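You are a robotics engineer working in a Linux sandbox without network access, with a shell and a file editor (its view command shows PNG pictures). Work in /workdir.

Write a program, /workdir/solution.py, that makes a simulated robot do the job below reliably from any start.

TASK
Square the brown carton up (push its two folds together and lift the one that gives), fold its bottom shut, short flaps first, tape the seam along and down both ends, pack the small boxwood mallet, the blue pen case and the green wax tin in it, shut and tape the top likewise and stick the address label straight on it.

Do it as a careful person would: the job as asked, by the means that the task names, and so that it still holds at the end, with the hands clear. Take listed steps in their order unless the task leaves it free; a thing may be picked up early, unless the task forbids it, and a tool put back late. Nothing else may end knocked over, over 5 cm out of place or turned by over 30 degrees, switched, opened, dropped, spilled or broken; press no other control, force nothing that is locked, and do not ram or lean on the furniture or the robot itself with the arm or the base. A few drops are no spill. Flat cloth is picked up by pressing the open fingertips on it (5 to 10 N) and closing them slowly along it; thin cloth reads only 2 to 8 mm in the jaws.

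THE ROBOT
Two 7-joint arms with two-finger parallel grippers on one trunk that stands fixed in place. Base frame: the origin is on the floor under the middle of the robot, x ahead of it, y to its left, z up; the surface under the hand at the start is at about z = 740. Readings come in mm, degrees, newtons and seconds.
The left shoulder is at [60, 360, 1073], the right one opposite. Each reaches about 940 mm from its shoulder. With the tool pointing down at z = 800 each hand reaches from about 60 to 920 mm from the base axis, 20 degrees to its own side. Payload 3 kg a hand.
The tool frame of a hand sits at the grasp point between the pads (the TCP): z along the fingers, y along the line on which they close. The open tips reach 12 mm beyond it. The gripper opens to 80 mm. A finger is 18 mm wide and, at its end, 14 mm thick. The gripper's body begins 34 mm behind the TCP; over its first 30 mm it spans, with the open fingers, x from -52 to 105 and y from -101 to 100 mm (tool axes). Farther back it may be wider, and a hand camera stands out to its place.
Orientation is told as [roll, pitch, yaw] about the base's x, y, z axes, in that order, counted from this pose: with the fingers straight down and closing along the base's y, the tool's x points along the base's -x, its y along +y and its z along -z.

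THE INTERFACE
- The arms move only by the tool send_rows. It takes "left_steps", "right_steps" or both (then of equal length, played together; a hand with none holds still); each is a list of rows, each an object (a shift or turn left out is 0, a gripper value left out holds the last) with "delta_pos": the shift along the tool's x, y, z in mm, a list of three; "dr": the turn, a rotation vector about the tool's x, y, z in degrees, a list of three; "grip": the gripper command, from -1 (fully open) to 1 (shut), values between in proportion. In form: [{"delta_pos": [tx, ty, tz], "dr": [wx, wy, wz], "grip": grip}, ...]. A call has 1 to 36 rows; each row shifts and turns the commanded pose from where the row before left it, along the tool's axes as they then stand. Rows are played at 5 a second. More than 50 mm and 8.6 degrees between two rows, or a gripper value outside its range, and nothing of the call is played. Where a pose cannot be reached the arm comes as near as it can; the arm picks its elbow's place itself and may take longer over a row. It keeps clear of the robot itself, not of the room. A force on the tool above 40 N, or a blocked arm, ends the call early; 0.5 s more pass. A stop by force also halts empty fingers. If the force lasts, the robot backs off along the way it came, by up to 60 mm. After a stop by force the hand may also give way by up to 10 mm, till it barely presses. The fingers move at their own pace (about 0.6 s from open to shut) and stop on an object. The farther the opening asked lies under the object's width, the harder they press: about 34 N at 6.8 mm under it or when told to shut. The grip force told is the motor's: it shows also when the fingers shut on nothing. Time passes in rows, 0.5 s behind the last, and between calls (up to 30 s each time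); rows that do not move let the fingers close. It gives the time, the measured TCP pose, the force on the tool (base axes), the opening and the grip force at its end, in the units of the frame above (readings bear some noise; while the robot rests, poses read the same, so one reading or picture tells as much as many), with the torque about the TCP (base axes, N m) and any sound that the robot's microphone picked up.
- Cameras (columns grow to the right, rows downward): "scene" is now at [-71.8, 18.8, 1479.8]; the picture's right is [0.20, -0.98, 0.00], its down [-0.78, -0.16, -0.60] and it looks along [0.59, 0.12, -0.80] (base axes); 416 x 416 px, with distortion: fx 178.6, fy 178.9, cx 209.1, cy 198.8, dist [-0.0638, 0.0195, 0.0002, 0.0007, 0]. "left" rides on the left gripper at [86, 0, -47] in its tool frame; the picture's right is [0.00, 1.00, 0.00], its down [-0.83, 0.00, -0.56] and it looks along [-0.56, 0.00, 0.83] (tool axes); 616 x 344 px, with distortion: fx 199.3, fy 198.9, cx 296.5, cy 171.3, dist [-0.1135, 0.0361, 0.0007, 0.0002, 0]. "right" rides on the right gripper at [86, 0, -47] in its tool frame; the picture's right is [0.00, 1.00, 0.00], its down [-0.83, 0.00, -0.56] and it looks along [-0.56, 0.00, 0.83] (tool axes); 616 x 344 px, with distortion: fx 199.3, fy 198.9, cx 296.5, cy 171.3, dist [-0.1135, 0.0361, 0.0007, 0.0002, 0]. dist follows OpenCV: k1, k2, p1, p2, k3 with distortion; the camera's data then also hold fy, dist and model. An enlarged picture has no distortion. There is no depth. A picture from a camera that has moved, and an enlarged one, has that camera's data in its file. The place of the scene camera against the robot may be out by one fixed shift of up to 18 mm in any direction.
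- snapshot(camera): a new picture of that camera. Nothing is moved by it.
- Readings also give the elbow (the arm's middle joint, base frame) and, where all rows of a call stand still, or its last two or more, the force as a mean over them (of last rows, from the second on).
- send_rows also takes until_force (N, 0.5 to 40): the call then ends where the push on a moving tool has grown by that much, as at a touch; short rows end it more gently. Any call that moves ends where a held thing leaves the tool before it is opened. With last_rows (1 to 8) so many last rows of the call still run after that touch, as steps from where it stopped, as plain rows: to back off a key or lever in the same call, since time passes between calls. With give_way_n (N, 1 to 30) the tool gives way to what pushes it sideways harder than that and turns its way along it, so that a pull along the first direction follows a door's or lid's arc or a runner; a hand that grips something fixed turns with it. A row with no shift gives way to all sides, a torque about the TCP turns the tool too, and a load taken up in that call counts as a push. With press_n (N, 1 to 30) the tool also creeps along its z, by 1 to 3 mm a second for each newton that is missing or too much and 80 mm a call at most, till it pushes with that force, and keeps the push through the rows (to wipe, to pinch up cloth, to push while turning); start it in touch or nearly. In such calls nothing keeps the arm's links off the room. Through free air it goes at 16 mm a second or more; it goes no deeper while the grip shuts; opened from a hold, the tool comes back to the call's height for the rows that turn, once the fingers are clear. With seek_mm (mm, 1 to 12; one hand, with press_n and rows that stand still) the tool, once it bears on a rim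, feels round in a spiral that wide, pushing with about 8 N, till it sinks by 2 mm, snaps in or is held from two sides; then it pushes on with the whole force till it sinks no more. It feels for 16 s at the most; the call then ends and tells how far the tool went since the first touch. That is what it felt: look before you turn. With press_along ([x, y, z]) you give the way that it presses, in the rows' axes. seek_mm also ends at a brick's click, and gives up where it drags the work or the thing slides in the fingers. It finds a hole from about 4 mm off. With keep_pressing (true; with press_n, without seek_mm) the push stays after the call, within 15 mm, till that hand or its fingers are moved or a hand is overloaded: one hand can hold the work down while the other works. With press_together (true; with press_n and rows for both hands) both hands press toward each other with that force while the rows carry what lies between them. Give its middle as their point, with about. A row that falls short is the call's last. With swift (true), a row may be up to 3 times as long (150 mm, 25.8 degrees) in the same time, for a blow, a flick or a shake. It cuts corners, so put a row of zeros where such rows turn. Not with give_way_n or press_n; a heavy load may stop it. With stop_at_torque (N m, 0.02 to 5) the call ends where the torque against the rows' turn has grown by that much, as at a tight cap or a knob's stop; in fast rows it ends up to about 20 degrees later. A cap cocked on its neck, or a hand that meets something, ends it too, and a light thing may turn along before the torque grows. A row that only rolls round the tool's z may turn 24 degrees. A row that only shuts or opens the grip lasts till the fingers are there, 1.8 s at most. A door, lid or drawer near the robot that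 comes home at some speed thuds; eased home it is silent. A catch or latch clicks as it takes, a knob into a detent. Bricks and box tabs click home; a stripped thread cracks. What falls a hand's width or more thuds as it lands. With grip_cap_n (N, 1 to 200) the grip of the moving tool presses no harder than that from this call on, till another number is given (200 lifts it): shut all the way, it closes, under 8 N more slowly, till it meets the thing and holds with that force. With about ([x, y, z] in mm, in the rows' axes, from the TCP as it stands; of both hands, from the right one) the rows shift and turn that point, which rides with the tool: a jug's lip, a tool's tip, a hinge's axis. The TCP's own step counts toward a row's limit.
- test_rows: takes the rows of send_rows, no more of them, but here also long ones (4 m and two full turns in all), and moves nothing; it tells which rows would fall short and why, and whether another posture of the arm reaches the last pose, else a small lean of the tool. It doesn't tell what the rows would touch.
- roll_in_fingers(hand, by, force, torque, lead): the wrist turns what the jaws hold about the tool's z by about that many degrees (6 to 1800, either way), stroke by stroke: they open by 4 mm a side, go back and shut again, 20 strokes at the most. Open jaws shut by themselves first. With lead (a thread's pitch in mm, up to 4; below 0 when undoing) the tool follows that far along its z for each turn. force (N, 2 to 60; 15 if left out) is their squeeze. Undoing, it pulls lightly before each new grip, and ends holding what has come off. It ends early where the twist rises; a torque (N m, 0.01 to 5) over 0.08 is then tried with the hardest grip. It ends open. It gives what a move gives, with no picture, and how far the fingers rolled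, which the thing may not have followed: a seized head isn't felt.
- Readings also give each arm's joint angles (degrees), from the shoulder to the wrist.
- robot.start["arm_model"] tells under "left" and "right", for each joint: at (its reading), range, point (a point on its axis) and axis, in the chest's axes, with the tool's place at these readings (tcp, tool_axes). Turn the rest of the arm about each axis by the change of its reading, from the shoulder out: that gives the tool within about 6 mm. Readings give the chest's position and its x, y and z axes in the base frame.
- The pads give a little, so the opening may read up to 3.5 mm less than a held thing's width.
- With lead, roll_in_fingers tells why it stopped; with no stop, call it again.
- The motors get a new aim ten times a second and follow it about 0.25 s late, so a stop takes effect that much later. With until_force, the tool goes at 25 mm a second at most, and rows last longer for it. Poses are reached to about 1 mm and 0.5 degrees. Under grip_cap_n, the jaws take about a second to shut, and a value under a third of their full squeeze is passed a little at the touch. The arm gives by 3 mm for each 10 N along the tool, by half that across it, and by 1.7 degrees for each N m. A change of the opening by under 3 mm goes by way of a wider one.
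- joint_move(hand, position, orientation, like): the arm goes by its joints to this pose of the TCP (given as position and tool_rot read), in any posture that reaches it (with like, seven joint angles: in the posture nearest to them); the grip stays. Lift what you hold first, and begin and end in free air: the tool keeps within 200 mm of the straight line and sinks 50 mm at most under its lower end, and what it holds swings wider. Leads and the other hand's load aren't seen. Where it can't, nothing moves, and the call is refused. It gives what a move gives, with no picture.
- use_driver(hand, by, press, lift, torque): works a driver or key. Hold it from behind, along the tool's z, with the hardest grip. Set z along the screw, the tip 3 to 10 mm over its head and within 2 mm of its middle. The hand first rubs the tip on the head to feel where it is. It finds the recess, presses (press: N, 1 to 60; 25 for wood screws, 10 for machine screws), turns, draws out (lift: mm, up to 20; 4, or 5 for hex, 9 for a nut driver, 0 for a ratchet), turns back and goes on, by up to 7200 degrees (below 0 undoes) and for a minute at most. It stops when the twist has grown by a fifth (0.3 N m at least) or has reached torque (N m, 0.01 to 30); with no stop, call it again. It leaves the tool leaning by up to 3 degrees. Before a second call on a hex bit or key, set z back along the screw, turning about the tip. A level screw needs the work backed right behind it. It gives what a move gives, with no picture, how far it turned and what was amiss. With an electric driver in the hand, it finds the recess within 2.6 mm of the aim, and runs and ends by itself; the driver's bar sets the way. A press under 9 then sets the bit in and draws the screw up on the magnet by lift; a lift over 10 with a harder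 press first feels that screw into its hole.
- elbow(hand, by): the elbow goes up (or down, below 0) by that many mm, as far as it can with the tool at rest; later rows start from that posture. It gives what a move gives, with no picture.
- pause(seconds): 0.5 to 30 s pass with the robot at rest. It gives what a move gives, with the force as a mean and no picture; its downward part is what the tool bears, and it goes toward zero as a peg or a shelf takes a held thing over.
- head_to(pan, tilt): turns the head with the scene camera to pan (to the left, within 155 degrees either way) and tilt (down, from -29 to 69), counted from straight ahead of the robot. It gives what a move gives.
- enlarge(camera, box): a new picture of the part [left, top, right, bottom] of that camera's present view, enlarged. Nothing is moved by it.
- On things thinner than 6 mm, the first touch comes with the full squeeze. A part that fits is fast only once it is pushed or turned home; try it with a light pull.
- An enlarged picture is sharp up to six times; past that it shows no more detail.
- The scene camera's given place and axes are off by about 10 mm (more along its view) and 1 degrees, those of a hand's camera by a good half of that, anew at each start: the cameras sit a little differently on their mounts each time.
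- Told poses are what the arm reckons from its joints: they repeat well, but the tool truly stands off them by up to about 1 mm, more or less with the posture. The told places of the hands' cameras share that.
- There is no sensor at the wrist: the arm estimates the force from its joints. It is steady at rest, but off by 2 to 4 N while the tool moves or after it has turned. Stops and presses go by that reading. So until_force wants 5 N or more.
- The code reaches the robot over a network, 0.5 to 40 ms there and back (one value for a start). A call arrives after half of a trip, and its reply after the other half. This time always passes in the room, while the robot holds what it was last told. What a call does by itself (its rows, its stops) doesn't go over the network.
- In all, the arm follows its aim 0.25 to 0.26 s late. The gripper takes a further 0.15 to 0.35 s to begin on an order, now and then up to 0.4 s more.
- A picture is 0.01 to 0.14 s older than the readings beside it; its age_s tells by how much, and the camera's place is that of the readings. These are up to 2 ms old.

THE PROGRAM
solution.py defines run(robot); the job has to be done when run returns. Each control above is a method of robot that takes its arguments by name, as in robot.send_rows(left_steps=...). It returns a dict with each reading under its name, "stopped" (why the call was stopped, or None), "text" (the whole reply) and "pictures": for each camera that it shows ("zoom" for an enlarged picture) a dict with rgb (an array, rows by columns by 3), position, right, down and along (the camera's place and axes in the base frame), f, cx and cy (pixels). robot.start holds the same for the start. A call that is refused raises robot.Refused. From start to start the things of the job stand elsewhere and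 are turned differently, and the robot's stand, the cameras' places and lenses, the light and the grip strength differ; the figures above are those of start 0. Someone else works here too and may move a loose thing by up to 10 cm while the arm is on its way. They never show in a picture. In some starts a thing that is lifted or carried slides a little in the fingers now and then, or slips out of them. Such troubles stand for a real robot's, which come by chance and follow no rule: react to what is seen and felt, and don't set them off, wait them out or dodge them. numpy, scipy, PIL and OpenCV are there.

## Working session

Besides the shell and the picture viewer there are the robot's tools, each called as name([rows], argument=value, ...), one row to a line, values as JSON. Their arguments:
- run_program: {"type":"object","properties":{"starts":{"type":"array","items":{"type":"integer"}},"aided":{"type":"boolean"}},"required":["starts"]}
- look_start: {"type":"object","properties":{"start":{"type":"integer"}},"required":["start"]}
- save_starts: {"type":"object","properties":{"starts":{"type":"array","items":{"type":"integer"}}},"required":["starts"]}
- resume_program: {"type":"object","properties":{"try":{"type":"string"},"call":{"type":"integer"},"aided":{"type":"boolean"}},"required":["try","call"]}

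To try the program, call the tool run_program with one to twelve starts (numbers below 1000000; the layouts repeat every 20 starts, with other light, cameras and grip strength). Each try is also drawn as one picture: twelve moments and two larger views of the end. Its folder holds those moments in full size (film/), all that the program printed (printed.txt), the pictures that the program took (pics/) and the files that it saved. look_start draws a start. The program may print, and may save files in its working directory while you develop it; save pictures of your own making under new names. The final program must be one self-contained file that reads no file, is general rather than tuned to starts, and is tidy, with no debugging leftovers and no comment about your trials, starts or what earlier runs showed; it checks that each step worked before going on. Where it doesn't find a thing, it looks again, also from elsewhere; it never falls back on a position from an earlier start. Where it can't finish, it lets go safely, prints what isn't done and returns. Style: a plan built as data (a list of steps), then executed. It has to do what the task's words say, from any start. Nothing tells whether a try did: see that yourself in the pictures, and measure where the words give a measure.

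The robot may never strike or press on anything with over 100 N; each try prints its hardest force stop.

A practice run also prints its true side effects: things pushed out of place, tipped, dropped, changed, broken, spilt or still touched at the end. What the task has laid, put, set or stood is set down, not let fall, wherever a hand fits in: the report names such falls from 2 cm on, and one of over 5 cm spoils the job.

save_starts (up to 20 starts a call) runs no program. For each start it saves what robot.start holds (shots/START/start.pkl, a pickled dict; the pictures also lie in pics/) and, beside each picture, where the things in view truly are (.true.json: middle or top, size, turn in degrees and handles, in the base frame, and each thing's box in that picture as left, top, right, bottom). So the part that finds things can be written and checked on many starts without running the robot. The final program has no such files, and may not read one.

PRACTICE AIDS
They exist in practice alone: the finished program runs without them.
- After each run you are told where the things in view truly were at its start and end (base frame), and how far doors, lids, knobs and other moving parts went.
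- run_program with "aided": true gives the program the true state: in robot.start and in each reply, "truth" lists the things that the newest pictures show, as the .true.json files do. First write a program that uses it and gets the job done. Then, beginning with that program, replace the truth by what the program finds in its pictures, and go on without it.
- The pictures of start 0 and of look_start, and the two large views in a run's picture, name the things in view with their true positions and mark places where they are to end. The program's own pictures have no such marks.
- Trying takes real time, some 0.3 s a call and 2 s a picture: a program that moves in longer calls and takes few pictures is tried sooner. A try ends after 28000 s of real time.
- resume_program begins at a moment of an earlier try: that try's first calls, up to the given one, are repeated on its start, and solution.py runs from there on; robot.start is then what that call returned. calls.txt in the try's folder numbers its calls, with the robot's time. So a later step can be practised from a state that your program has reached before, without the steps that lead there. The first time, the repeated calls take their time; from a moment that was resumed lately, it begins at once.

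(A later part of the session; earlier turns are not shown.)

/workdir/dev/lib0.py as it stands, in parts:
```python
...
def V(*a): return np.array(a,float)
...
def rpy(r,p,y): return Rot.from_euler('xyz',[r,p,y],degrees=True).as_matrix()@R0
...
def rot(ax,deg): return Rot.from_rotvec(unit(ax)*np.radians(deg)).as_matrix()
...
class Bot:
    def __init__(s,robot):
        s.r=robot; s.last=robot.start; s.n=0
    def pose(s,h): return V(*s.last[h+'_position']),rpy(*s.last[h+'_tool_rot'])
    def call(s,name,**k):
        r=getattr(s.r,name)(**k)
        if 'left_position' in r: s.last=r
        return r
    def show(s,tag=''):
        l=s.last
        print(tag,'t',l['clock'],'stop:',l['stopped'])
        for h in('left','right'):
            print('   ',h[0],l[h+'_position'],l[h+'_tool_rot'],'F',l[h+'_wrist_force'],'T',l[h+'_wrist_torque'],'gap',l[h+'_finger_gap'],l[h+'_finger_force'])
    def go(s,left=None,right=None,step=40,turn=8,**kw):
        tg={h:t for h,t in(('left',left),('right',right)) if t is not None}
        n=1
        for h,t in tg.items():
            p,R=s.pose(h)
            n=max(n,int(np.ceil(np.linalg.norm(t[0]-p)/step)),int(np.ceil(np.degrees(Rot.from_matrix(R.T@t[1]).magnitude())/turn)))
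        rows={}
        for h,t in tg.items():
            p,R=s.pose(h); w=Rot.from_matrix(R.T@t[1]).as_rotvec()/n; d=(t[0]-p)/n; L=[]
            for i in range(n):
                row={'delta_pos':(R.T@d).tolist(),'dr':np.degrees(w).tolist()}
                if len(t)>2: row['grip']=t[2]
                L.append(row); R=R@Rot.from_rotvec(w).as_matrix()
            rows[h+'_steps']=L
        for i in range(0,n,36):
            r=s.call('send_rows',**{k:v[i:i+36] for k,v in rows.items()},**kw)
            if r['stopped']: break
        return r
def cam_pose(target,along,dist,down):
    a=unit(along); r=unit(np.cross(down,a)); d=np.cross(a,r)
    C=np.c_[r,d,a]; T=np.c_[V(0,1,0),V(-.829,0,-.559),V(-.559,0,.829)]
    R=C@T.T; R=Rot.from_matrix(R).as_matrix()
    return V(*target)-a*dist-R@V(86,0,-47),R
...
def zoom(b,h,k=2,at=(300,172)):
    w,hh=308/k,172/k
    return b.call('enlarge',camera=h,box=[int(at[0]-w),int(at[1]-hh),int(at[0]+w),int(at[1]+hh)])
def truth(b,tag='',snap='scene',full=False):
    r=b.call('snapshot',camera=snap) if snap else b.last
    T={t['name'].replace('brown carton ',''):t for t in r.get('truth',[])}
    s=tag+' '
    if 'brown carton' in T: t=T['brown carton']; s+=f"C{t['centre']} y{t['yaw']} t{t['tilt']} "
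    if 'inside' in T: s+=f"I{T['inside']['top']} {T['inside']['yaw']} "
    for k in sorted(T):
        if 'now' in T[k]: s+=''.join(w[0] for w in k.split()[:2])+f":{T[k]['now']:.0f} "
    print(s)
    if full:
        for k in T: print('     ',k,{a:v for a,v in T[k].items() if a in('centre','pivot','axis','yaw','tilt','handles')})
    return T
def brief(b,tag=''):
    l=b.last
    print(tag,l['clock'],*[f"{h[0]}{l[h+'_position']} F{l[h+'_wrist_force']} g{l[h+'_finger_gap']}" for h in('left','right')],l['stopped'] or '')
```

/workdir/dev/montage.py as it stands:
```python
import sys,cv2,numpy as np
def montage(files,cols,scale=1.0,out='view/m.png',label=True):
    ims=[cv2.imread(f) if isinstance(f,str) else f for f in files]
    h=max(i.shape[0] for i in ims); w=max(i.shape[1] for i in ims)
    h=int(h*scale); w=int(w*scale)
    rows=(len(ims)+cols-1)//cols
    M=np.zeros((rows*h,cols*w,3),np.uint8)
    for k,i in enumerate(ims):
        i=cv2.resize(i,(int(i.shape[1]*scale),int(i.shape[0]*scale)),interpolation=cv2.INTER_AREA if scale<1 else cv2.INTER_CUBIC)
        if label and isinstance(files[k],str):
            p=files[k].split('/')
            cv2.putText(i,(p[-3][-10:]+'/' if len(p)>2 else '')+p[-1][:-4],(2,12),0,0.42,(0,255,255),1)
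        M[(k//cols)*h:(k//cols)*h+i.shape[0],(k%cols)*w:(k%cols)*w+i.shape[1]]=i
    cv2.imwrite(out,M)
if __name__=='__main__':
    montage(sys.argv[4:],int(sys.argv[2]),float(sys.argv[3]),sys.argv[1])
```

View /workdir/view/a.png

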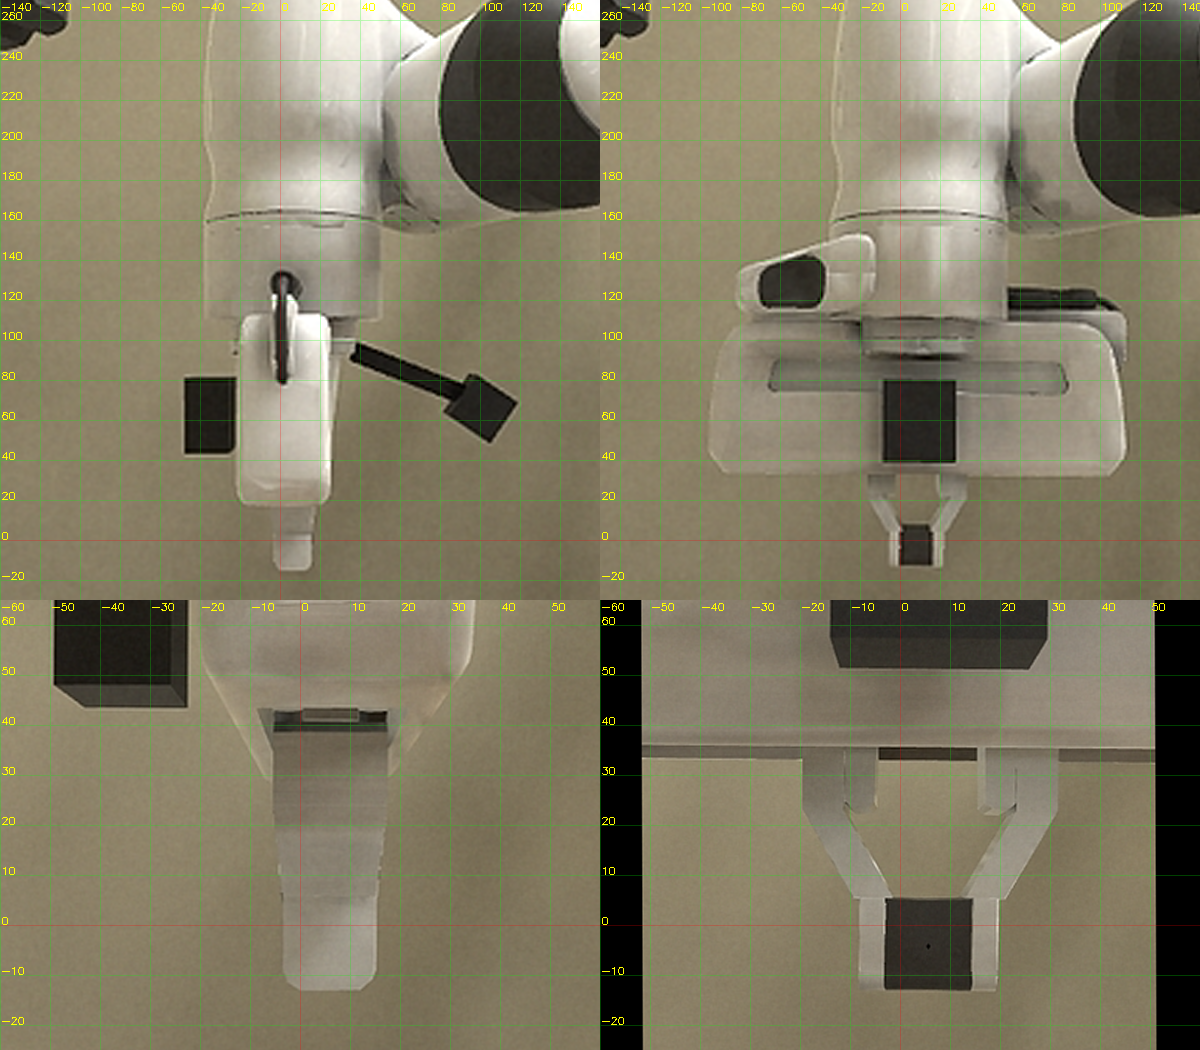

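```bash
cd /workdir
cat dev/lib0.py > solution.py; cat >> solution.py <<'E'
def run(robot):
    b=Bot(robot)
    RL=rot((1,0,0),-28)@rpy(0,0,-90); RR=rpy(0,0,90)
    b.go(left=(V(410,140,900),rpy(0,0,-90),-.5),right=(V(410,-320,900),RR,-.5)); b.show()
    b.go(left=(V(410,132,754),rpy(0,0,-90)),right=(V(410,-316,754),RR),step=25); b.show()
    truth(b,'a',full=False)
    def fold(th): t=np.radians(th); return V(410,-125+6-170*np.cos(t)-3-9,max(754,743+170*np.sin(t)))
    for y in(-308,-304,-301,-299,-297):
        b.go(right=(V(410,y,754),RR),step=2); brief(b); truth(b,'',None)
    for th in(6,10,15,20,30,40):
        b.go(right=(fold(th),RR),step=5); brief(b,th); truth(b,'',None)
    truth(b,'snap')
    p=fold(40)
    b.go(right=(p+V(0,-50,0),RR),step=5); truth(b,'rel')
    b.call('pause',seconds=10); truth(b,'rel',None)
E
```

```text
(no output)
```

run_program(starts=[0], aided=true)

```text
start 0: the program ran to its end; ended at 31 s after 18 calls; force stops 0; side effects: none; picture: runs/006_start0/film.png
truly, at the start (base frame, mm): brown carton middle [410.0, -5.0, 742.0], turned -90.0 degrees; small boxwood mallet middle [299.0, 252.0, 765.0], turned 0.0 degrees; brown carton inside top [365.0, -5.0, 828.0], turned -90.0 degrees; blue pen case middle [463.0, 255.0, 752.0], turned -88.0 degrees; green wax tin middle [385.0, 210.0, 752.0], turned -90.0 degrees; address label middle [570.0, 235.0, 815.0], turned -90.0 degrees; brown carton left wall middle [410.0, 30.0, 749.0], turned to 2.0 degrees (shut 90.0, open 0.0); brown carton left bottom flap middle [320.0, 30.0, 749.0], turned to 0.0 degrees (shut 90.0, open 0.0); brown carton left top flap middle [500.0, 30.0, 749.0], turned to 0.0 degrees (shut 90.0, open 0.0); brown carton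 front bottom flap middle [316.0, -5.0, 742.0], turned to 0.0 degrees (shut 90.0, open 0.0); brown carton front top flap middle [504.0, -5.0, 742.0], turned to 0.0 degrees (shut 90.0, open 0.0); brown carton back wall middle [410.0, -175.0, 752.0], turned to 178.0 degrees (shut 90.0, open 0.0); label feeder middle [596.0, 235.0, 777.0], turned -90.0 degrees; brown carton back bottom flap middle [316.0, -175.0, 752.0], turned to 0.0 degrees (shut 90.0, open 0.0); brown carton back top flap middle [504.0, -175.0, 752.0], turned to 0.0 degrees (shut 90.0, open 0.0)
truly, at the end (base frame, mm): brown carton middle [411.0, 1.0, 742.0], turned -90.0 degrees; small boxwood mallet middle [299.0, 252.0, 765.0], turned 0.0 degrees; brown carton inside top [366.0, 2.0, 828.0], turned -90.0 degrees; blue pen case middle [463.0, 255.0, 752.0], turned -88.0 degrees; green wax tin middle [385.0, 210.0, 752.0], turned -90.0 degrees; address label middle [570.0, 235.0, 815.0], turned -90.0 degrees; brown carton left wall middle [411.0, 37.0, 749.0], turned to 2.0 degrees (shut 90.0, open 0.0); brown carton left bottom flap middle [321.0, 37.0, 749.0], turned to 0.0 degrees (shut 90.0, open 0.0); brown carton left top flap middle [501.0, 36.0, 749.0], turned to 0.0 degrees (shut 90.0, open 0.0); blue tape gun middle [419.0, -416.0, 769.0], turned 10.0 degrees; brown carton right wall middle [410.0, -204.0, 745.0], turned to 2.0 degrees (shut 90.0, open 0.0); brown carton front bottom flap middle [317.0, 2.0, 742.0], turned to 0.0 degrees (shut 90.0, open 0.0); brown carton front top flap middle [505.0, 1.0, 742.0], turned to 0.0 degrees (shut 90.0, open 0.0); brown carton back wall middle [410.0, -168.0, 752.0], turned to 178.0 degrees (shut 90.0, open 0.0); brown carton right top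 flap middle [500.0, -204.0, 745.0], turned to -0.0 degrees (shut 90.0, open 0.0); brown carton right bottom flap middle [320.0, -203.0, 745.0], turned to -0.0 degrees (shut 90.0, open 0.0)
truly, parts that move: brown carton left wall turns from 90 (shut) to 0 (open) degrees: 2 at the start, 2 to 2 on the way, 2 at the end; brown carton left bottom flap turns from 90 (shut) to 0 (open) degrees: 0 at the start, 0 to 0 on the way, 0 at the end; brown carton left top flap turns from 90 (shut) to 0 (open) degrees: 0 at the start, 0 to 0 on the way, 0 at the end; brown carton front bottom flap turns from 90 (shut) to 0 (open) degrees: 0 at the start, 0 to 0 on the way, 0 at the end; brown carton front top flap turns from 90 (shut) to 0 (open) degrees: 0 at the start, 0 to 0 on the way, 0 at the end; brown carton back wall turns from 90 (shut) to 0 (open) degrees: 178 at the start, 178 to 178 on the way, 178 at the end; brown carton back bottom flap turns from 90 (shut) to 0 (open) degrees: 0 at the start, 0 to 0 on the way, 0 at the end; brown carton back top flap turns from 90 (shut) to 0 (open) degrees: 0 at the start, 0 to 0 on the way, 0 at the end
60.1 
 C[410.0, -5.0, 742.0] y-90.0 t0 I[365.0, -5.0, 828.0] -90.0 bb:0 bt:0 bw:178 fb:0 ft:0 lb:0 lt:0 lw:2 
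 7.4 l[409.3, 131.5, 755.0] F[1.5, -2.0, -3.6] g60.1 r[410.0, -303.6, 754.1] F[-1.7, -0.8, -1.1] g60.1 
 C[410.0, -5.0, 742.0] y-90.0 t0 I[365.0, -5.0, 828.0] -90.0 bb:0 bt:0 bw:178 fb:0 ft:0 lb:0 lt:0 lw:2 
 8.3 l[409.3, 131.6, 755.0] F[1.2, -2.9, -1.8] g60.1 r[409.7, -301.8, 754.3] F[-0.1, -0.3, 0.0] g60.1 
 C[410.0, -2.0, 742.0] y-90.0 t0 I[365.0, -2.0, 828.0] -90.0 bb:0 bt:0 bw:178 fb:0 ft:0 lb:0 lt:0 lw:2 
 9.2 l[409.3, 131.5, 755.0] F[2.0, -2.2, -3.7] g60.1 r[410.7, -298.3, 754.2] F[-0.9, 0.0, -0.8] g60.1 
 C[410.0, 1.0, 742.0] y-90.0 t0 I[366.0, 1.0, 829.0] -90.0 bb:0 bt:0 bw:178 fb:0 ft:0 lb:0 lt:0 lw:2 
 9.9 l[409.3, 131.5, 755.0] F[2.1, -2.1, -3.3] g60.1 r[409.2, -297.5, 753.1] F[-0.9, -0.8, 0.0] g60.1 
 C[411.0, 2.0, 742.0] y-90.0 t0 I[366.0, 2.0, 829.0] -90.0 bb:0 bt:0 bw:178 fb:0 ft:0 lb:0 lt:0 lw:2 
6 10.9 l[409.4, 131.8, 755.0] F[2.2, -1.3, -3.6] g60.1 r[410.9, -299.9, 761.4] F[-1.3, -0.8, 0.2] g60.1 
 C[411.0, 2.0, 742.0] y-90.0 t0 I[366.0, 2.0, 828.0] -90.0 bb:0 bt:0 bw:178 fb:0 ft:0 lb:0 lt:0 lw:2 
10 12.0 l[409.4, 131.6, 754.9] F[1.3, -2.3, -2.7] g60.1 r[409.2, -298.5, 772.0] F[-0.6, 0.9, -0.6] g60.1 
 C[411.0, 1.0, 742.0] y-90.0 t0 I[366.0, 2.0, 828.0] -90.0 bb:0 bt:0 bw:178 fb:0 ft:0 lb:0 lt:0 lw:2 
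15 13.3 l[409.3, 131.5, 755.0] F[1.7, -1.3, -3.2] g60.1 r[409.9, -295.1, 786.1] F[-0.7, -1.1, 0.6] g60.1 
 C[411.0, 1.0, 742.0] y-90.0 t0 I[366.0, 2.0, 828.0] -90.0 bb:0 bt:0 bw:178 fb:0 ft:0 lb:0 lt:0 lw:2 
20 14.6 l[409.3, 131.5, 755.0] F[1.3, -1.4, -2.1] g60.1 r[410.3, -290.3, 801.6] F[-0.2, -0.5, -1.3] g60.1 
 C[411.0, 1.0, 742.0] y-90.0 t0 I[366.0, 2.0, 828.0] -90.0 bb:0 bt:0 bw:178 fb:0 ft:0 lb:0 lt:0 lw:2 
30 16.4 l[409.5, 131.6, 754.9] F[2.5, -1.5, -1.9] g60.1 r[409.9, -278.6, 828.4] F[-0.6, -0.1, -0.5] g60.1 
 C[411.0, 1.0, 742.0] y-90.0 t0 I[366.0, 2.0, 828.0] -90.0 bb:0 bt:0 bw:178 fb:0 ft:0 lb:0 lt:0 lw:2 
40 18.1 l[409.3, 131.5, 755.0] F[2.0, -2.2, -2.7] g60.1 r[410.3, -261.3, 852.5] F[-0.9, -2.1, 0.0] g60.1 
 C[411.0, 1.0, 742.0] y-90.0 t0 I[366.0, 2.0, 828.0] -90.0 bb:0 bt:0 bw:178 fb:0 ft:0 lb:0 lt:0 lw:2 
snap C[411.0, 1.0, 742.0] y-90.0 t0 I[366.0, 2.0, 828.0] -90.0 bb:0 bt:0 bw:178 fb:0 ft:0 lb:0 lt:0 lw:2 
rel C[411.0, 1.0, 742.0] y-90.0 t0 I[366.0, 2.0, 828.0] -90.0 bb:0 bt:0 bw:178 fb:0 ft:0 lb:0 lt:0 lw:2 
rel C[411.0, 1.0, 742.0] y-90.0 t0 I[366.0, 2.0, 828.0] -90.0 bb:0 bt:0 bw:178 fb:0 ft:0 lb:0 lt:0 lw:2
```

```bash
cd /workdir; cat >> dev/lib0.py <<'E'
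import builtins
def print(*a):
    with open('log.txt','a') as f: builtins.print(*a,file=f)
def path(b,left=None,right=None,**kw):
    rows={}
    for h,T in(('left',left),('right',right)):
        if T is None: continue
        p,R=b.pose(h); L=[]
        for t in T:
            row={'delta_pos':(R.T@(t[0]-p)).tolist(),'dr':np.degrees(Rot.from_matrix(R.T@t[1]).as_rotvec()).tolist()}
            if len(t)>2: row['grip']=t[2]
            L.append(row); p,R=t[0],t[1]
        rows[h+'_steps']=L; n=len(L)
    for i in range(0,n,36):
        r=b.call('send_rows',**{k:v[i:i+36] for k,v in rows.items()},**kw)
        if r['stopped']: break
    return r
E
cat > dev/last <<'E'
#!/bin/bash
ls -d /workdir/runs/* | sort -V | tail -${1:-1}
E
chmod +x dev/last
cat dev/lib0.py > solution.py; cat >> solution.py <<'E'
def run(robot):
    b=Bot(robot)
    RL=rot((1,0,0),-27)@rpy(0,0,-90); RR=rpy(0,0,90)
    b.go(left=(V(410,140,900),rpy(0,0,-90),-.5),right=(V(410,-320,900),RR,-.5))
    b.go(left=(V(410,132,754),rpy(0,0,-90)),right=(V(410,-316,754),RR),step=25)
    truth(b,'a',full=False)
    b.go(right=(V(410,-280,754),RR),step=2,until_force=8); brief(b); truth(b,'',None); print(b.last['text'][-300:])
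    p0=b.pose('right')[0]
    def fold(th): t=np.radians(th); return p0+V(0,170-170*np.cos(t)+1,max(0,170*np.sin(t)-9))
    path(b,right=[(fold(t),RR) for t in range(3,21,2)]); brief(b); truth(b,'',None)
    path(b,right=[(fold(t),RR) for t in range(21,46,3)]); brief(b); truth(b,'')
    p=b.pose('right')[0]
    b.go(right=(p+V(0,-50,0),RR),step=5); truth(b,'rel')
    b.call('pause',seconds=10); truth(b,'rel',None)
E
```

```text
(no output)
```

run_program(starts=[0], aided=true)

```text
start 0: the program ran to its end; ended at 26 s after 10 calls; force stops 1, the hardest at 47 N; side effects: none; picture: runs/007_start0/film.png
truly, at the start (base frame, mm): brown carton middle [410.0, -5.0, 742.0], turned -90.0 degrees; small boxwood mallet middle [299.0, 252.0, 765.0], turned 0.0 degrees; brown carton inside top [365.0, -5.0, 828.0], turned -90.0 degrees; blue pen case middle [463.0, 255.0, 752.0], turned -88.0 degrees; green wax tin middle [385.0, 210.0, 752.0], turned -90.0 degrees; address label middle [570.0, 235.0, 815.0], turned -90.0 degrees; brown carton left wall middle [410.0, 30.0, 749.0], turned to 2.0 degrees (shut 90.0, open 0.0); brown carton left bottom flap middle [320.0, 30.0, 749.0], turned to 0.0 degrees (shut 90.0, open 0.0); brown carton left top flap middle [500.0, 30.0, 749.0], turned to 0.0 degrees (shut 90.0, open 0.0); brown carton front bottom flap middle [316.0, -5.0, 742.0], turned to 0.0 degrees (shut 90.0, open 0.0); brown carton front top flap middle [504.0, -5.0, 742.0], turned to 0.0 degrees (shut 90.0, open 0.0); brown carton back wall middle [410.0, -175.0, 752.0], turned to 178.0 degrees (shut 90.0, open 0.0); label feeder middle [596.0, 235.0, 777.0], turned -90.0 degrees; brown carton back bottom flap middle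 [316.0, -175.0, 752.0], turned to 0.0 degrees (shut 90.0, open 0.0); brown carton back top flap middle [504.0, -175.0, 752.0], turned to 0.0 degrees (shut 90.0, open 0.0)
truly, at the end (base frame, mm): brown carton middle [410.0, 17.0, 742.0], turned -90.0 degrees; small boxwood mallet middle [299.0, 252.0, 765.0], turned 0.0 degrees; brown carton inside top [365.0, 17.0, 828.0], turned -90.0 degrees; blue pen case middle [463.0, 255.0, 752.0], turned -88.0 degrees; green wax tin middle [385.0, 210.0, 752.0], turned -90.0 degrees; address label middle [570.0, 235.0, 815.0], turned -90.0 degrees; brown carton left wall middle [410.0, 52.0, 749.0], turned to 2.0 degrees (shut 90.0, open 0.0); blue tape gun middle [419.0, -416.0, 769.0], turned 10.0 degrees; brown carton left bottom flap middle [320.0, 52.0, 748.0], turned to 0.2 degrees (shut 90.0, open 0.0); brown carton left top flap middle [500.0, 53.0, 748.0], turned to 0.2 degrees (shut 90.0, open 0.0); brown carton front bottom flap middle [316.0, 17.0, 742.0], turned to 0.0 degrees (shut 90.0, open 0.0); brown carton front top flap middle [504.0, 17.0, 742.0], turned to 0.0 degrees (shut 90.0, open 0.0); brown carton right wall middle [410.0, -188.0, 745.0], turned to 2.0 degrees (shut 90.0, open 0.0); brown carton right top flap middle [500.0, -188.0, 745.0], turned to -0.0 degrees (shut 90.0, open 0.0); brown carton right bottom flap middle [320.0, -188.0, 745.0], turned to -0.0 degrees (shut 90.0, open 0.0); brown carton back wall middle [410.0, -153.0, 752.0], turned to 178.0 degrees (shut 90.0, open 0.0)
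truly, parts that move: brown carton left wall turns from 90 (shut) to 0 (open) degrees: 2 at the start, 2 to 2 on the way, 2 at the end; brown carton left bottom flap turns from 90 (shut) to 0 (open) degrees: 0 at the start, 0 to 0.2 on the way, 0.2 at the end; brown carton left top flap turns from 90 (shut) to 0 (open) degrees: 0 at the start, 0 to 0.2 on the way, 0.2 at the end; brown carton front bottom flap turns from 90 (shut) to 0 (open) degrees: 0 at the start, 0 to 0 on the way, 0 at the end; brown carton front top flap turns from 90 (shut) to 0 (open) degrees: 0 at the start, 0 to 0 on the way, 0 at the end; brown carton back wall turns from 90 (shut) to 0 (open) degrees: 178 at the start, 178 to 178 on the way, 178 at the end; brown carton back bottom flap turns from 90 (shut) to 0 (open) degrees: 0 at the start, 0 to 0.4 on the way, 0.4 at the end; brown carton back top flap turns from 90 (shut) to 0 (open) degrees: 0 at the start, 0 to 0.4 on the way, 0.4 at the end
```

```bash
cd /workdir; cat $(dev/last)/log.txt $(dev/last)/calls.txt
```

```text
a C[410.0, -5.0, 742.0] y-90.0 t0 I[365.0, -5.0, 828.0] -90.0 bb:0 bt:0 bw:178 fb:0 ft:0 lb:0 lt:0 lw:2 
 8.2 l[409.7, 134.1, 754.0] F[0.6, -1.3, -2.0] g60.1 r[410.7, -294.4, 754.5] F[-1.4, 0.6, 0.0] g60.1 stopped in row 14 (right hand): the force on the tool changed by as much as was asked; the commanded pose now lies on the row's line, as far along as the tool got
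 C[410.0, 5.0, 742.0] y-90.0 t0 I[365.0, 5.0, 828.0] -90.0 bb:0 bt:0 bw:178 fb:0 ft:0 lb:0 lt:0 lw:2 
 -180.0]
chest position: [-0.1, 0.1, 1073.0]
chest axes: [[1.0, 0.0, 0.0], [0.0, 1.0, 0.0], [0.0, 0.0, 1.0]]
head pan, tilt: [11.6, 53.0]
stopped in row 14 (right hand): the force on the tool changed by as much as was asked; the commanded pose now lies on the row's line, as far along as the tool got
 10.6 l[409.3, 137.6, 754.0] F[3.4, 8.2, -0.7] g60.1 r[409.5, -287.6, 800.0] F[-1.2, -12.5, 0.6] g60.1 
 C[410.0, 9.0, 755.0] y-90.0 t6 I[365.0, 18.0, 841.0] -90.0 bb:0 bt:0 bw:178 fb:0 ft:0 lb:0 lt:0 lw:2 
 12.5 l[409.3, 146.8, 753.6] F[2.0, -1.0, -2.7] g60.1 r[411.8, -269.2, 845.9] F[-1.9, -0.6, -0.5] g60.1 stopped in row 8 (right hand): the force on the tool passed its limit at 47 N (the readings are from after the stop); the commanded pose is now the measured one
 C[410.0, 17.0, 742.0] y-90.0 t0 I[365.0, 17.0, 828.0] -90.0 bb:0 bt:0 bw:178 fb:0 ft:0 lb:0 lt:0 lw:2 
rel C[410.0, 17.0, 742.0] y-90.0 t0 I[365.0, 17.0, 828.0] -90.0 bb:0 bt:0 bw:178 fb:0 ft:0 lb:0 lt:0 lw:2 
rel C[410.0, 17.0, 742.0] y-90.0 t0 I[365.0, 17.0, 828.0] -90.0 bb:0 bt:0 bw:178 fb:0 ft:0 lb:0 lt:0 lw:2 
1 3.2 s send_rows
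2 4.9 s send_rows
3 4.9 s snapshot
4 8.2 s send_rows
5 10.6 s send_rows
6 12.5 s send_rows
7 12.5 s snapshot
8 15.1 s send_rows
9 15.1 s snapshot
10 25.6 s pause
```

```bash
cd /workdir; python3 - <<'E'
s=open('dev/lib0.py').read()
s=s.replace("s.r=robot; s.last=robot.start; s.n=0","s.r=robot; s.last=robot.start; s.n=0; s.cmd={h:s.pose(h) for h in('left','right')}")
a=s.index("    def go(s,"); e=s.index("def cam_pose")
s=s[:a]+'''    def go(s,left=None,right=None,step=40,turn=8,**kw):
        tg={h:t for h,t in(('left',left),('right',right)) if t is not None}
        n=1
        for h,t in tg.items():
            p,R=s.cmd[h]
            n=max(n,int(np.ceil(np.linalg.norm(t[0]-p)/step)),int(np.ceil(np.degrees(Rot.from_matrix(R.T@t[1]).magnitude())/turn)))
        P={}
        for h,t in tg.items():
            p,R=s.cmd[h]; w=Rot.from_matrix(R.T@t[1]).as_rotvec()
            P[h]=[(p+(t[0]-p)*i/n,R@Rot.from_rotvec(w*i/n).as_matrix())+tuple(t[2:]) for i in range(1,n+1)]
        return path(s,**P,**kw)
    def by(s,h,d,**kw): return s.go(**{h:(s.cmd[h][0]+V(*d),s.cmd[h][1])},**kw)
'''+s[e:]
s=s.replace("p,R=b.pose(h); L=[]","p,R=b.cmd[h]; L=[]").replace("rows[h+'_steps']=L; n=len(L)","rows[h+'_steps']=L; n=len(L); b.cmd[h]=(p,R)")
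s=s.replace("""        if r['stopped']: break
    return r""","""        if r['stopped'] or 'press_n' in kw:
            for h in('left','right'):
                if h+'_steps' in rows or 'limit' in (r['stopped'] or ''): b.cmd[h]=b.pose(h)
        if r['stopped']: break
    return r""")
s=s.replace("{T[k]['now']:.0f}","{T[k]['now']:.1f}").replace("""    if 'inside' in T: s+=f"I{T['inside']['top']} {T['inside']['yaw']} \"""","""    elif 'inside' in T: s+=f"I{T['inside']['top']} {T['inside']['yaw']} \"""")
s+='''
def st(b,tag=''):
    l=b.last; T={t['name'].replace('brown carton ',''):t for t in l.get('truth',[])}
    s=f"{tag} t{l['clock']:.0f}"
    for h in('left','right'): s+=f" {h[0]}{np.round(l[h+'_position']).astype(int).tolist()} F{np.round(l[h+'_wrist_force']).astype(int).tolist()} g{l[h+'_finger_gap']:.0f}"
    if 'brown carton' in T: t=T['brown carton']; s+=f" C{[int(a) for a in t['centre']]} y{t['yaw']:.0f} t{t['tilt']}"
    for k in sorted(T):
        if 'now' in T[k] and abs(T[k]['now'])>.5 and k!='back wall': s+=' '+''.join(w[0] for w in k.split()[:2])+f":{T[k]['now']:.1f}"
    print(s.replace(', ',','),(l['stopped'] or '')[8:75])
'''
open('dev/lib0.py','w').write(s)
E
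cat dev/lib0.py > solution.py; cat >> solution.py <<'E'
def run(robot):
    b=Bot(robot)
    b.go(left=cam_pose((360,115,745),(.75,-.35,-.55),170,(0,0,1)),right=cam_pose((360,-295,750),(.75,.35,-.55),170,(0,0,1)))
    zoom(b,'left',6,(296,171)); zoom(b,'right',6,(296,171))
    b.go(left=(V(410,140,900),rpy(0,0,-90),-.5),right=(V(410,-320,900),rpy(0,0,90),-.5))
    for tl,tr,zl,zr in((0,0,741,741),(15,0,740.3,742),(15,15,740.3,742),(15,-15,740.3,742),(15,15,743.5,750)):
        y0=truth(b,f'--- {tl} {tr} {zl} {zr}')['inside']['top'][1]
        RL=rot((1,0,0),-tl)@rpy(0,0,-90); RR=rot((1,0,0),tr)@rpy(0,0,90)
        L=lambda y,z:(V(410,y,z)-RL@V(-9,0,12)+V(0,0,18*np.sin(np.radians(max(tl,0)))*.6),RL)
        Rr=lambda y,z:(V(410,y,z)-RR@V(-9,0,12),RR)
        b.go(left=L(y0+123,790),right=Rr(y0-298,790))
        b.go(left=L(y0+123,zl),right=Rr(y0-298,zr+(3 if tr>0 and zr<745 else 0)),step=15); st(b,'down')
        b.by('right',(0,25,0),step=2,until_force=6); st(b,'touch')
        for i in range(2): b.go(left=(b.cmd['left'][0]-V(0,2.5,0),RL),right=(b.cmd['right'][0]+V(0,2.5,0),RR),step=1.5); st(b,'sq')
        for i in range(4): b.by('right',(0,.3,5),step=2); st(b,'up')
        b.go(left=(b.cmd['left'][0]+V(0,5,0),RL),right=(b.cmd['right'][0]+V(0,-15,-10),RR),step=5); st(b,'off')
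        b.go(left=L(y0+130,850),right=Rr(y0-305,850))
E
```

```text
(no output)
```

run_program(starts=[0], aided=true)

```text
start 0: the program ran to its end; ended at 80 s after 64 calls; force stops 0; side effects: none; picture: runs/008_start0/film.png
truly, at the start (base frame, mm): brown carton middle [410.0, -5.0, 742.0], turned -90.0 degrees; small boxwood mallet middle [299.0, 252.0, 765.0], turned 0.0 degrees; brown carton inside top [365.0, -5.0, 828.0], turned -90.0 degrees; blue pen case middle [463.0, 255.0, 752.0], turned -88.0 degrees; green wax tin middle [385.0, 210.0, 752.0], turned -90.0 degrees; address label middle [570.0, 235.0, 815.0], turned -90.0 degrees; brown carton left wall middle [410.0, 30.0, 749.0], turned to 2.0 degrees (shut 90.0, open 0.0); brown carton left bottom flap middle [320.0, 30.0, 749.0], turned to 0.0 degrees (shut 90.0, open 0.0); brown carton left top flap middle [500.0, 30.0, 749.0], turned to 0.0 degrees (shut 90.0, open 0.0); brown carton front bottom flap middle [316.0, -5.0, 742.0], turned to 0.0 degrees (shut 90.0, open 0.0); brown carton front top flap middle [504.0, -5.0, 742.0], turned to 0.0 degrees (shut 90.0, open 0.0); brown carton back wall middle [410.0, -175.0, 752.0], turned to 178.0 degrees (shut 90.0, open 0.0); label feeder middle [596.0, 235.0, 777.0], turned -90.0 degrees; brown carton back bottom flap middle [316.0, -175.0, 752.0], turned to 0.0 degrees (shut 90.0, open 0.0); brown carton back top flap middle [504.0, -175.0, 752.0], turned to 0.0 degrees (shut 90.0, open 0.0)
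truly, at the end (base frame, mm): brown carton middle [410.0, -5.0, 742.0], turned -90.0 degrees; small boxwood mallet middle [299.0, 252.0, 765.0], turned 0.0 degrees; brown carton inside top [365.0, -5.0, 828.0], turned -90.0 degrees; blue pen case middle [463.0, 255.0, 752.0], turned -88.0 degrees; green wax tin middle [385.0, 210.0, 752.0], turned -90.0 degrees; address label middle [570.0, 235.0, 815.0], turned -90.0 degrees; brown carton right wall middle [410.0, -210.0, 745.0], turned to 2.0 degrees (shut 90.0, open 0.0); brown carton back wall middle [410.0, -175.0, 752.0], turned to 178.0 degrees (shut 90.0, open 0.0); brown carton right top flap middle [500.0, -210.0, 745.0], turned to -0.0 degrees (shut 90.0, open 0.0); brown carton back top flap middle [504.0, -175.0, 752.0], turned to 0.0 degrees (shut 90.0, open 0.0); brown carton right bottom flap middle [320.0, -210.0, 745.0], turned to -0.0 degrees (shut 90.0, open 0.0); blue tape gun middle [419.0, -416.0, 769.0], turned 10.0 degrees; brown carton left wall middle [410.0, 30.0, 749.0], turned to 2.0 degrees (shut 90.0, open 0.0); label feeder middle [596.0, 235.0, 777.0], turned -90.0 degrees; brown carton back bottom flap middle [316.0, -175.0, 752.0], turned to 0.0 degrees (shut 90.0, open 0.0); brown carton left top flap middle [500.0, 30.0, 749.0], turned to 0.0 degrees (shut 90.0, open 0.0)
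truly, parts that move: brown carton left wall turns from 90 (shut) to 0 (open) degrees: 2 at the start, 2 to 2 on the way, 2 at the end; brown carton left bottom flap turns from 90 (shut) to 0 (open) degrees: 0 at the start, 0 to 0 on the way, 0 at the end; brown carton left top flap turns from 90 (shut) to 0 (open) degrees: 0 at the start, 0 to 0 on the way, 0 at the end; brown carton front bottom flap turns from 90 (shut) to 0 (open) degrees: 0 at the start, 0 to 0 on the way, 0 at the end; brown carton front top flap turns from 90 (shut) to 0 (open) degrees: 0 at the start, 0 to 0 on the way, 0 at the end; brown carton back wall turns from 90 (shut) to 0 (open) degrees: 178 at the start, 178 to 178 on the way, 178 at the end; brown carton back bottom flap turns from 90 (shut) to 0 (open) degrees: 0 at the start, 0 to 0 on the way, 0 at the end; brown carton back top flap turns from 90 (shut) to 0 (open) degrees: 0 at the start, 0 to 0 on the way, 0 at the end
```

```bash
cd /workdir; cat $(dev/last)/log.txt; python3 dev/montage.py view/m.png 2 1 $(dev/last)/pics/*zoom.png
```

```text
--- 0 0 741 741 C[410.0, -5.0, 742.0] y-90.0 t0 bb:0.0 bt:0.0 bw:178.0 fb:0.0 ft:0.0 lb:0.0 lt:0.0 lw:2.0 
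down t10 l[421,172,796] F[2,-2,-2] g60 r[425,-246,812] F[-1,0,0] g60 C[410,-5,742] y-90 t0 lw:2.0 
touch t13 l[421,173,796] F[2,-2,-2] g60 r[429,-222,812] F[-1,-1,0] g60 C[410,-5,742] y-90 t0 lw:2.0 
sq t14 l[422,170,796] F[1,-2,-2] g60 r[429,-220,812] F[0,-1,1] g60 C[410,-5,742] y-90 t0 lw:2.0 
sq t15 l[422,168,796] F[2,-1,-2] g60 r[429,-217,811] F[0,0,1] g60 C[410,-5,742] y-90 t0 lw:2.0 
up t16 l[422,168,796] F[2,-2,-2] g60 r[430,-217,816] F[0,-1,0] g60 C[410,-5,742] y-90 t0 lw:2.0 
up t17 l[422,168,796] F[2,-2,-2] g60 r[430,-217,821] F[-1,-1,0] g60 C[410,-5,742] y-90 t0 lw:2.0 
up t18 l[422,168,796] F[2,-2,-2] g60 r[430,-216,827] F[0,-2,1] g60 C[410,-5,742] y-90 t0 lw:2.0 
up t19 l[422,168,796] F[2,-2,-2] g60 r[432,-216,832] F[1,-2,2] g60 C[410,-5,742] y-90 t0 lw:2.0 
off t20 l[422,173,796] F[2,-3,-2] g60 r[428,-230,823] F[0,0,2] g60 C[410,-5,742] y-90 t0 lw:2.0 
--- 15 0 740.3 742 C[410.0, -5.0, 742.0] y-90.0 t0 bb:0.0 bt:0.0 bw:178.0 fb:0.0 ft:0.0 lb:0.0 lt:0.0 lw:2.0 
down t24 l[421,175,795] F[2,-1,-2] g60 r[425,-247,814] F[0,-1,1] g60 C[410,-5,742] y-90 t0 lw:2.0 
touch t27 l[421,175,795] F[2,-2,-2] g60 r[429,-222,813] F[0,-1,0] g60 C[410,-5,742] y-90 t0 lw:2.0 
sq t28 l[422,173,795] F[2,-1,-1] g60 r[428,-220,813] F[0,0,0] g60 C[410,-5,742] y-90 t0 lw:2.0 
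sq t29 l[421,170,795] F[3,-1,-2] g60 r[429,-217,813] F[1,0,0] g60 C[410,-5,742] y-90 t0 lw:2.0 
up t30 l[422,170,795] F[2,-1,-1] g60 r[430,-217,818] F[0,-1,-1] g60 C[410,-5,742] y-90 t0 lw:2.0 
up t31 l[421,170,795] F[2,-2,-2] g60 r[430,-216,823] F[0,-1,-1] g60 C[410,-5,742] y-90 t0 lw:2.0 
up t32 l[422,170,795] F[1,-1,-3] g60 r[431,-216,828] F[0,0,-1] g60 C[410,-5,742] y-90 t0 lw:2.0 
up t33 l[421,170,795] F[1,0,-1] g60 r[432,-216,833] F[0,-1,0] g60 C[410,-5,742] y-90 t0 lw:2.0 
off t34 l[421,175,795] F[3,-2,-2] g60 r[429,-230,823] F[0,0,1] g60 C[410,-5,742] y-90 t0 lw:2.0 
--- 15 15 740.3 742 C[410.0, -5.0, 742.0] y-90.0 t0 bb:0.0 bt:0.0 bw:178.0 fb:0.0 ft:0.0 lb:0.0 lt:0.0 lw:2.0 
down t39 l[421,175,796] F[2,-2,-3] g60 r[425,-250,814] F[0,0,0] g60 C[410,-5,742] y-90 t0 lw:2.0 
touch t42 l[421,176,796] F[2,-1,0] g60 r[429,-224,814] F[0,1,0] g60 C[410,-5,742] y-90 t0 lw:2.0 
sq t43 l[421,174,795] F[3,-2,-2] g60 r[429,-222,814] F[0,0,-2] g60 C[410,-5,742] y-90 t0 lw:2.0 
sq t44 l[421,170,795] F[3,-3,-1] g60 r[430,-219,814] F[1,0,0] g60 C[410,-5,742] y-90 t0 lw:2.0 
up t45 l[421,171,795] F[3,-1,0] g60 r[430,-219,818] F[1,1,1] g60 C[410,-5,742] y-90 t0 lw:2.0 
up t46 l[421,171,795] F[2,0,-1] g60 r[431,-219,823] F[-1,1,-1] g60 C[410,-5,742] y-90 t0 lw:2.0 
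up t47 l[421,171,795] F[3,-1,-2] g60 r[431,-218,829] F[0,0,-1] g60 C[410,-5,742] y-90 t0 lw:2.0 
up t48 l[421,171,795] F[3,-2,-1] g60 r[432,-218,833] F[-1,0,-1] g60 C[410,-5,742] y-90 t0 lw:2.0 
off t50 l[421,175,795] F[1,-2,-1] g60 r[428,-233,824] F[0,0,0] g60 C[410,-5,742] y-90 t0 lw:2.0 
--- 15 -15 740.3 742 C[410.0, -5.0, 742.0] y-90.0 t0 bb:0.0 bt:0.0 bw:178.0 fb:0.0 ft:0.0 lb:0.0 lt:0.0 lw:2.0 
down t54 l[422,175,795] F[3,-2,-2] g60 r[426,-244,817] F[0,-1,1] g60 C[410,-5,742] y-90 t0 lw:2.0 
touch t57 l[422,175,795] F[3,-1,-1] g60 r[429,-218,815] F[0,-1,-1] g60 C[410,-5,742] y-90 t0 lw:2.0 
sq t58 l[422,172,795] F[4,-1,-2] g60 r[430,-216,816] F[-1,0,-1] g60 C[410,-5,742] y-90 t0 lw:2.0 
sq t59 l[422,170,795] F[4,-1,-1] g60 r[430,-213,816] F[-1,0,0] g60 C[410,-5,742] y-90 t0 lw:2.0 
up t60 l[422,170,795] F[4,-1,-2] g60 r[431,-212,820] F[0,1,-2] g60 C[410,-5,742] y-90 t0 lw:2.0 
up t61 l[422,170,795] F[3,-2,-3] g60 r[432,-212,825] F[-1,0,-1] g60 C[410,-5,742] y-90 t0 lw:2.0 
up t62 l[422,170,795] F[3,-1,-2] g60 r[432,-212,829] F[0,0,-2] g60 C[410,-5,742] y-90 t0 lw:2.0 
up t63 l[422,170,795] F[2,-3,-2] g60 r[432,-211,834] F[-1,0,-1] g60 C[410,-5,742] y-90 t0 lw:2.0 
off t65 l[422,175,795] F[2,-2,-2] g60 r[430,-226,825] F[0,2,-1] g60 C[410,-5,742] y-90 t0 lw:2.0 
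--- 15 15 743.5 750 C[410.0, -5.0, 742.0] y-90.0 t0 bb:0.0 bt:0.0 bw:178.0 fb:0.0 ft:0.0 lb:0.0 lt:0.0 lw:2.0 
down t68 l[422,175,799] F[2,-3,-1] g60 r[426,-249,818] F[0,0,0] g60 C[410,-5,742] y-90 t0 lw:2.0 
touch t72 l[422,175,799] F[3,-1,-2] g60 r[429,-224,818] F[1,1,-1] g60 C[410,-5,742] y-90 t0 lw:2.0 
sq t72 l[422,173,798] F[2,-1,-2] g60 r[430,-221,818] F[0,1,-1] g60 C[410,-5,742] y-90 t0 lw:2.0 
sq t73 l[423,170,799] F[3,-1,-2] g60 r[430,-218,818] F[0,1,0] g60 C[410,-5,742] y-90 t0 lw:2.0 
up t74 l[423,170,799] F[1,-1,-2] g60 r[430,-218,823] F[0,2,0] g60 C[410,-5,742] y-90 t0 lw:2.0 
up t76 l[423,170,799] F[2,-1,-2] g60 r[431,-218,828] F[0,1,-1] g60 C[410,-5,742] y-90 t0 lw:2.0 
up t77 l[423,170,799] F[1,-2,-1] g60 r[431,-217,833] F[1,0,-1] g60 C[410,-5,742] y-90 t0 lw:2.0 
up t78 l[423,170,799] F[2,-2,-1] g60 r[432,-218,838] F[0,1,-1] g60 C[410,-5,742] y-90 t0 lw:2.0 
off t79 l[422,176,799] F[2,-1,-1] g60 r[429,-232,829] F[1,1,0] g60 C[410,-5,742] y-90 t0 lw:2.0 
```

View /workdir/view/m.png

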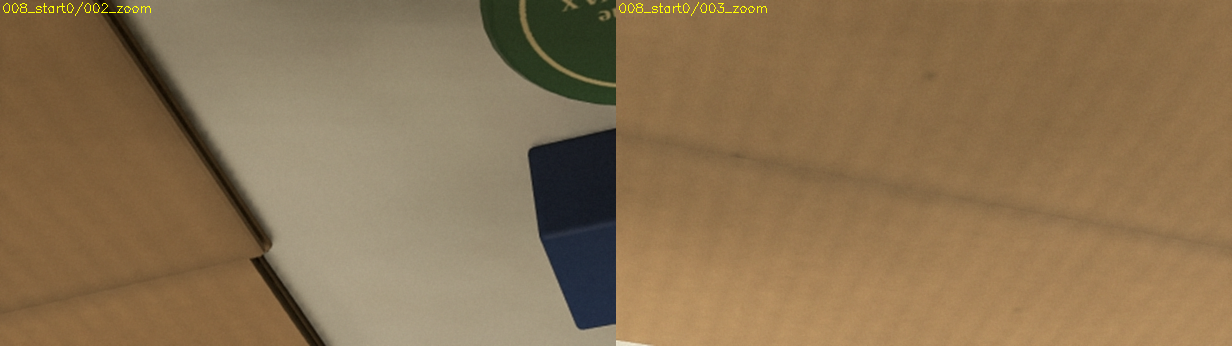

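```bash
cd /workdir; python3 - <<'E'
s=open('dev/lib0.py').read()
s=s.replace("""        if r['stopped']: break
    return r""","""        tail=r['text'].split('head pan, tilt')[1].split('\\n')[1:]
        tail=[t for t in tail if t!=r['stopped'] and not t.startswith('stops so far')]
        if tail: print('   NOTE',' / '.join(tail)[:400])
        if r['stopped']: break
    for h in('left','right'):
        p,R=b.pose(h); e=np.linalg.norm(p-b.cmd[h][0]); a=np.degrees(Rot.from_matrix(R.T@b.cmd[h][1]).magnitude())
        if e>4+.5*np.linalg.norm(r[h+'_wrist_force']) or a>6: print('   RESYNC',h,round(e,1),round(a,1)); b.cmd[h]=(p,R)
    return r""")
open('dev/lib0.py','w').write(s)
t=open('solution.py').read(); t=t[t.index('def run(robot)'):]
t=t.replace("b.go(left=cam_pose((360,115,745),(.75,-.35,-.55),170,(0,0,1)),right=cam_pose((360,-295,750),(.75,.35,-.55),170,(0,0,1)))","b.go(left=cam_pose((450,115,745),(0,-.7,-.7),170,(1,0,0)),right=cam_pose((450,-295,750),(0,.6,-.8),200,(1,0,0)))")
t=t.replace("for i in range(4): b.by('right',(0,.3,5)","for i in range(2): b.by('right',(0,.6,10)")
open('solution.py','w').write(s+t)
E
```

```text
(no output)
```

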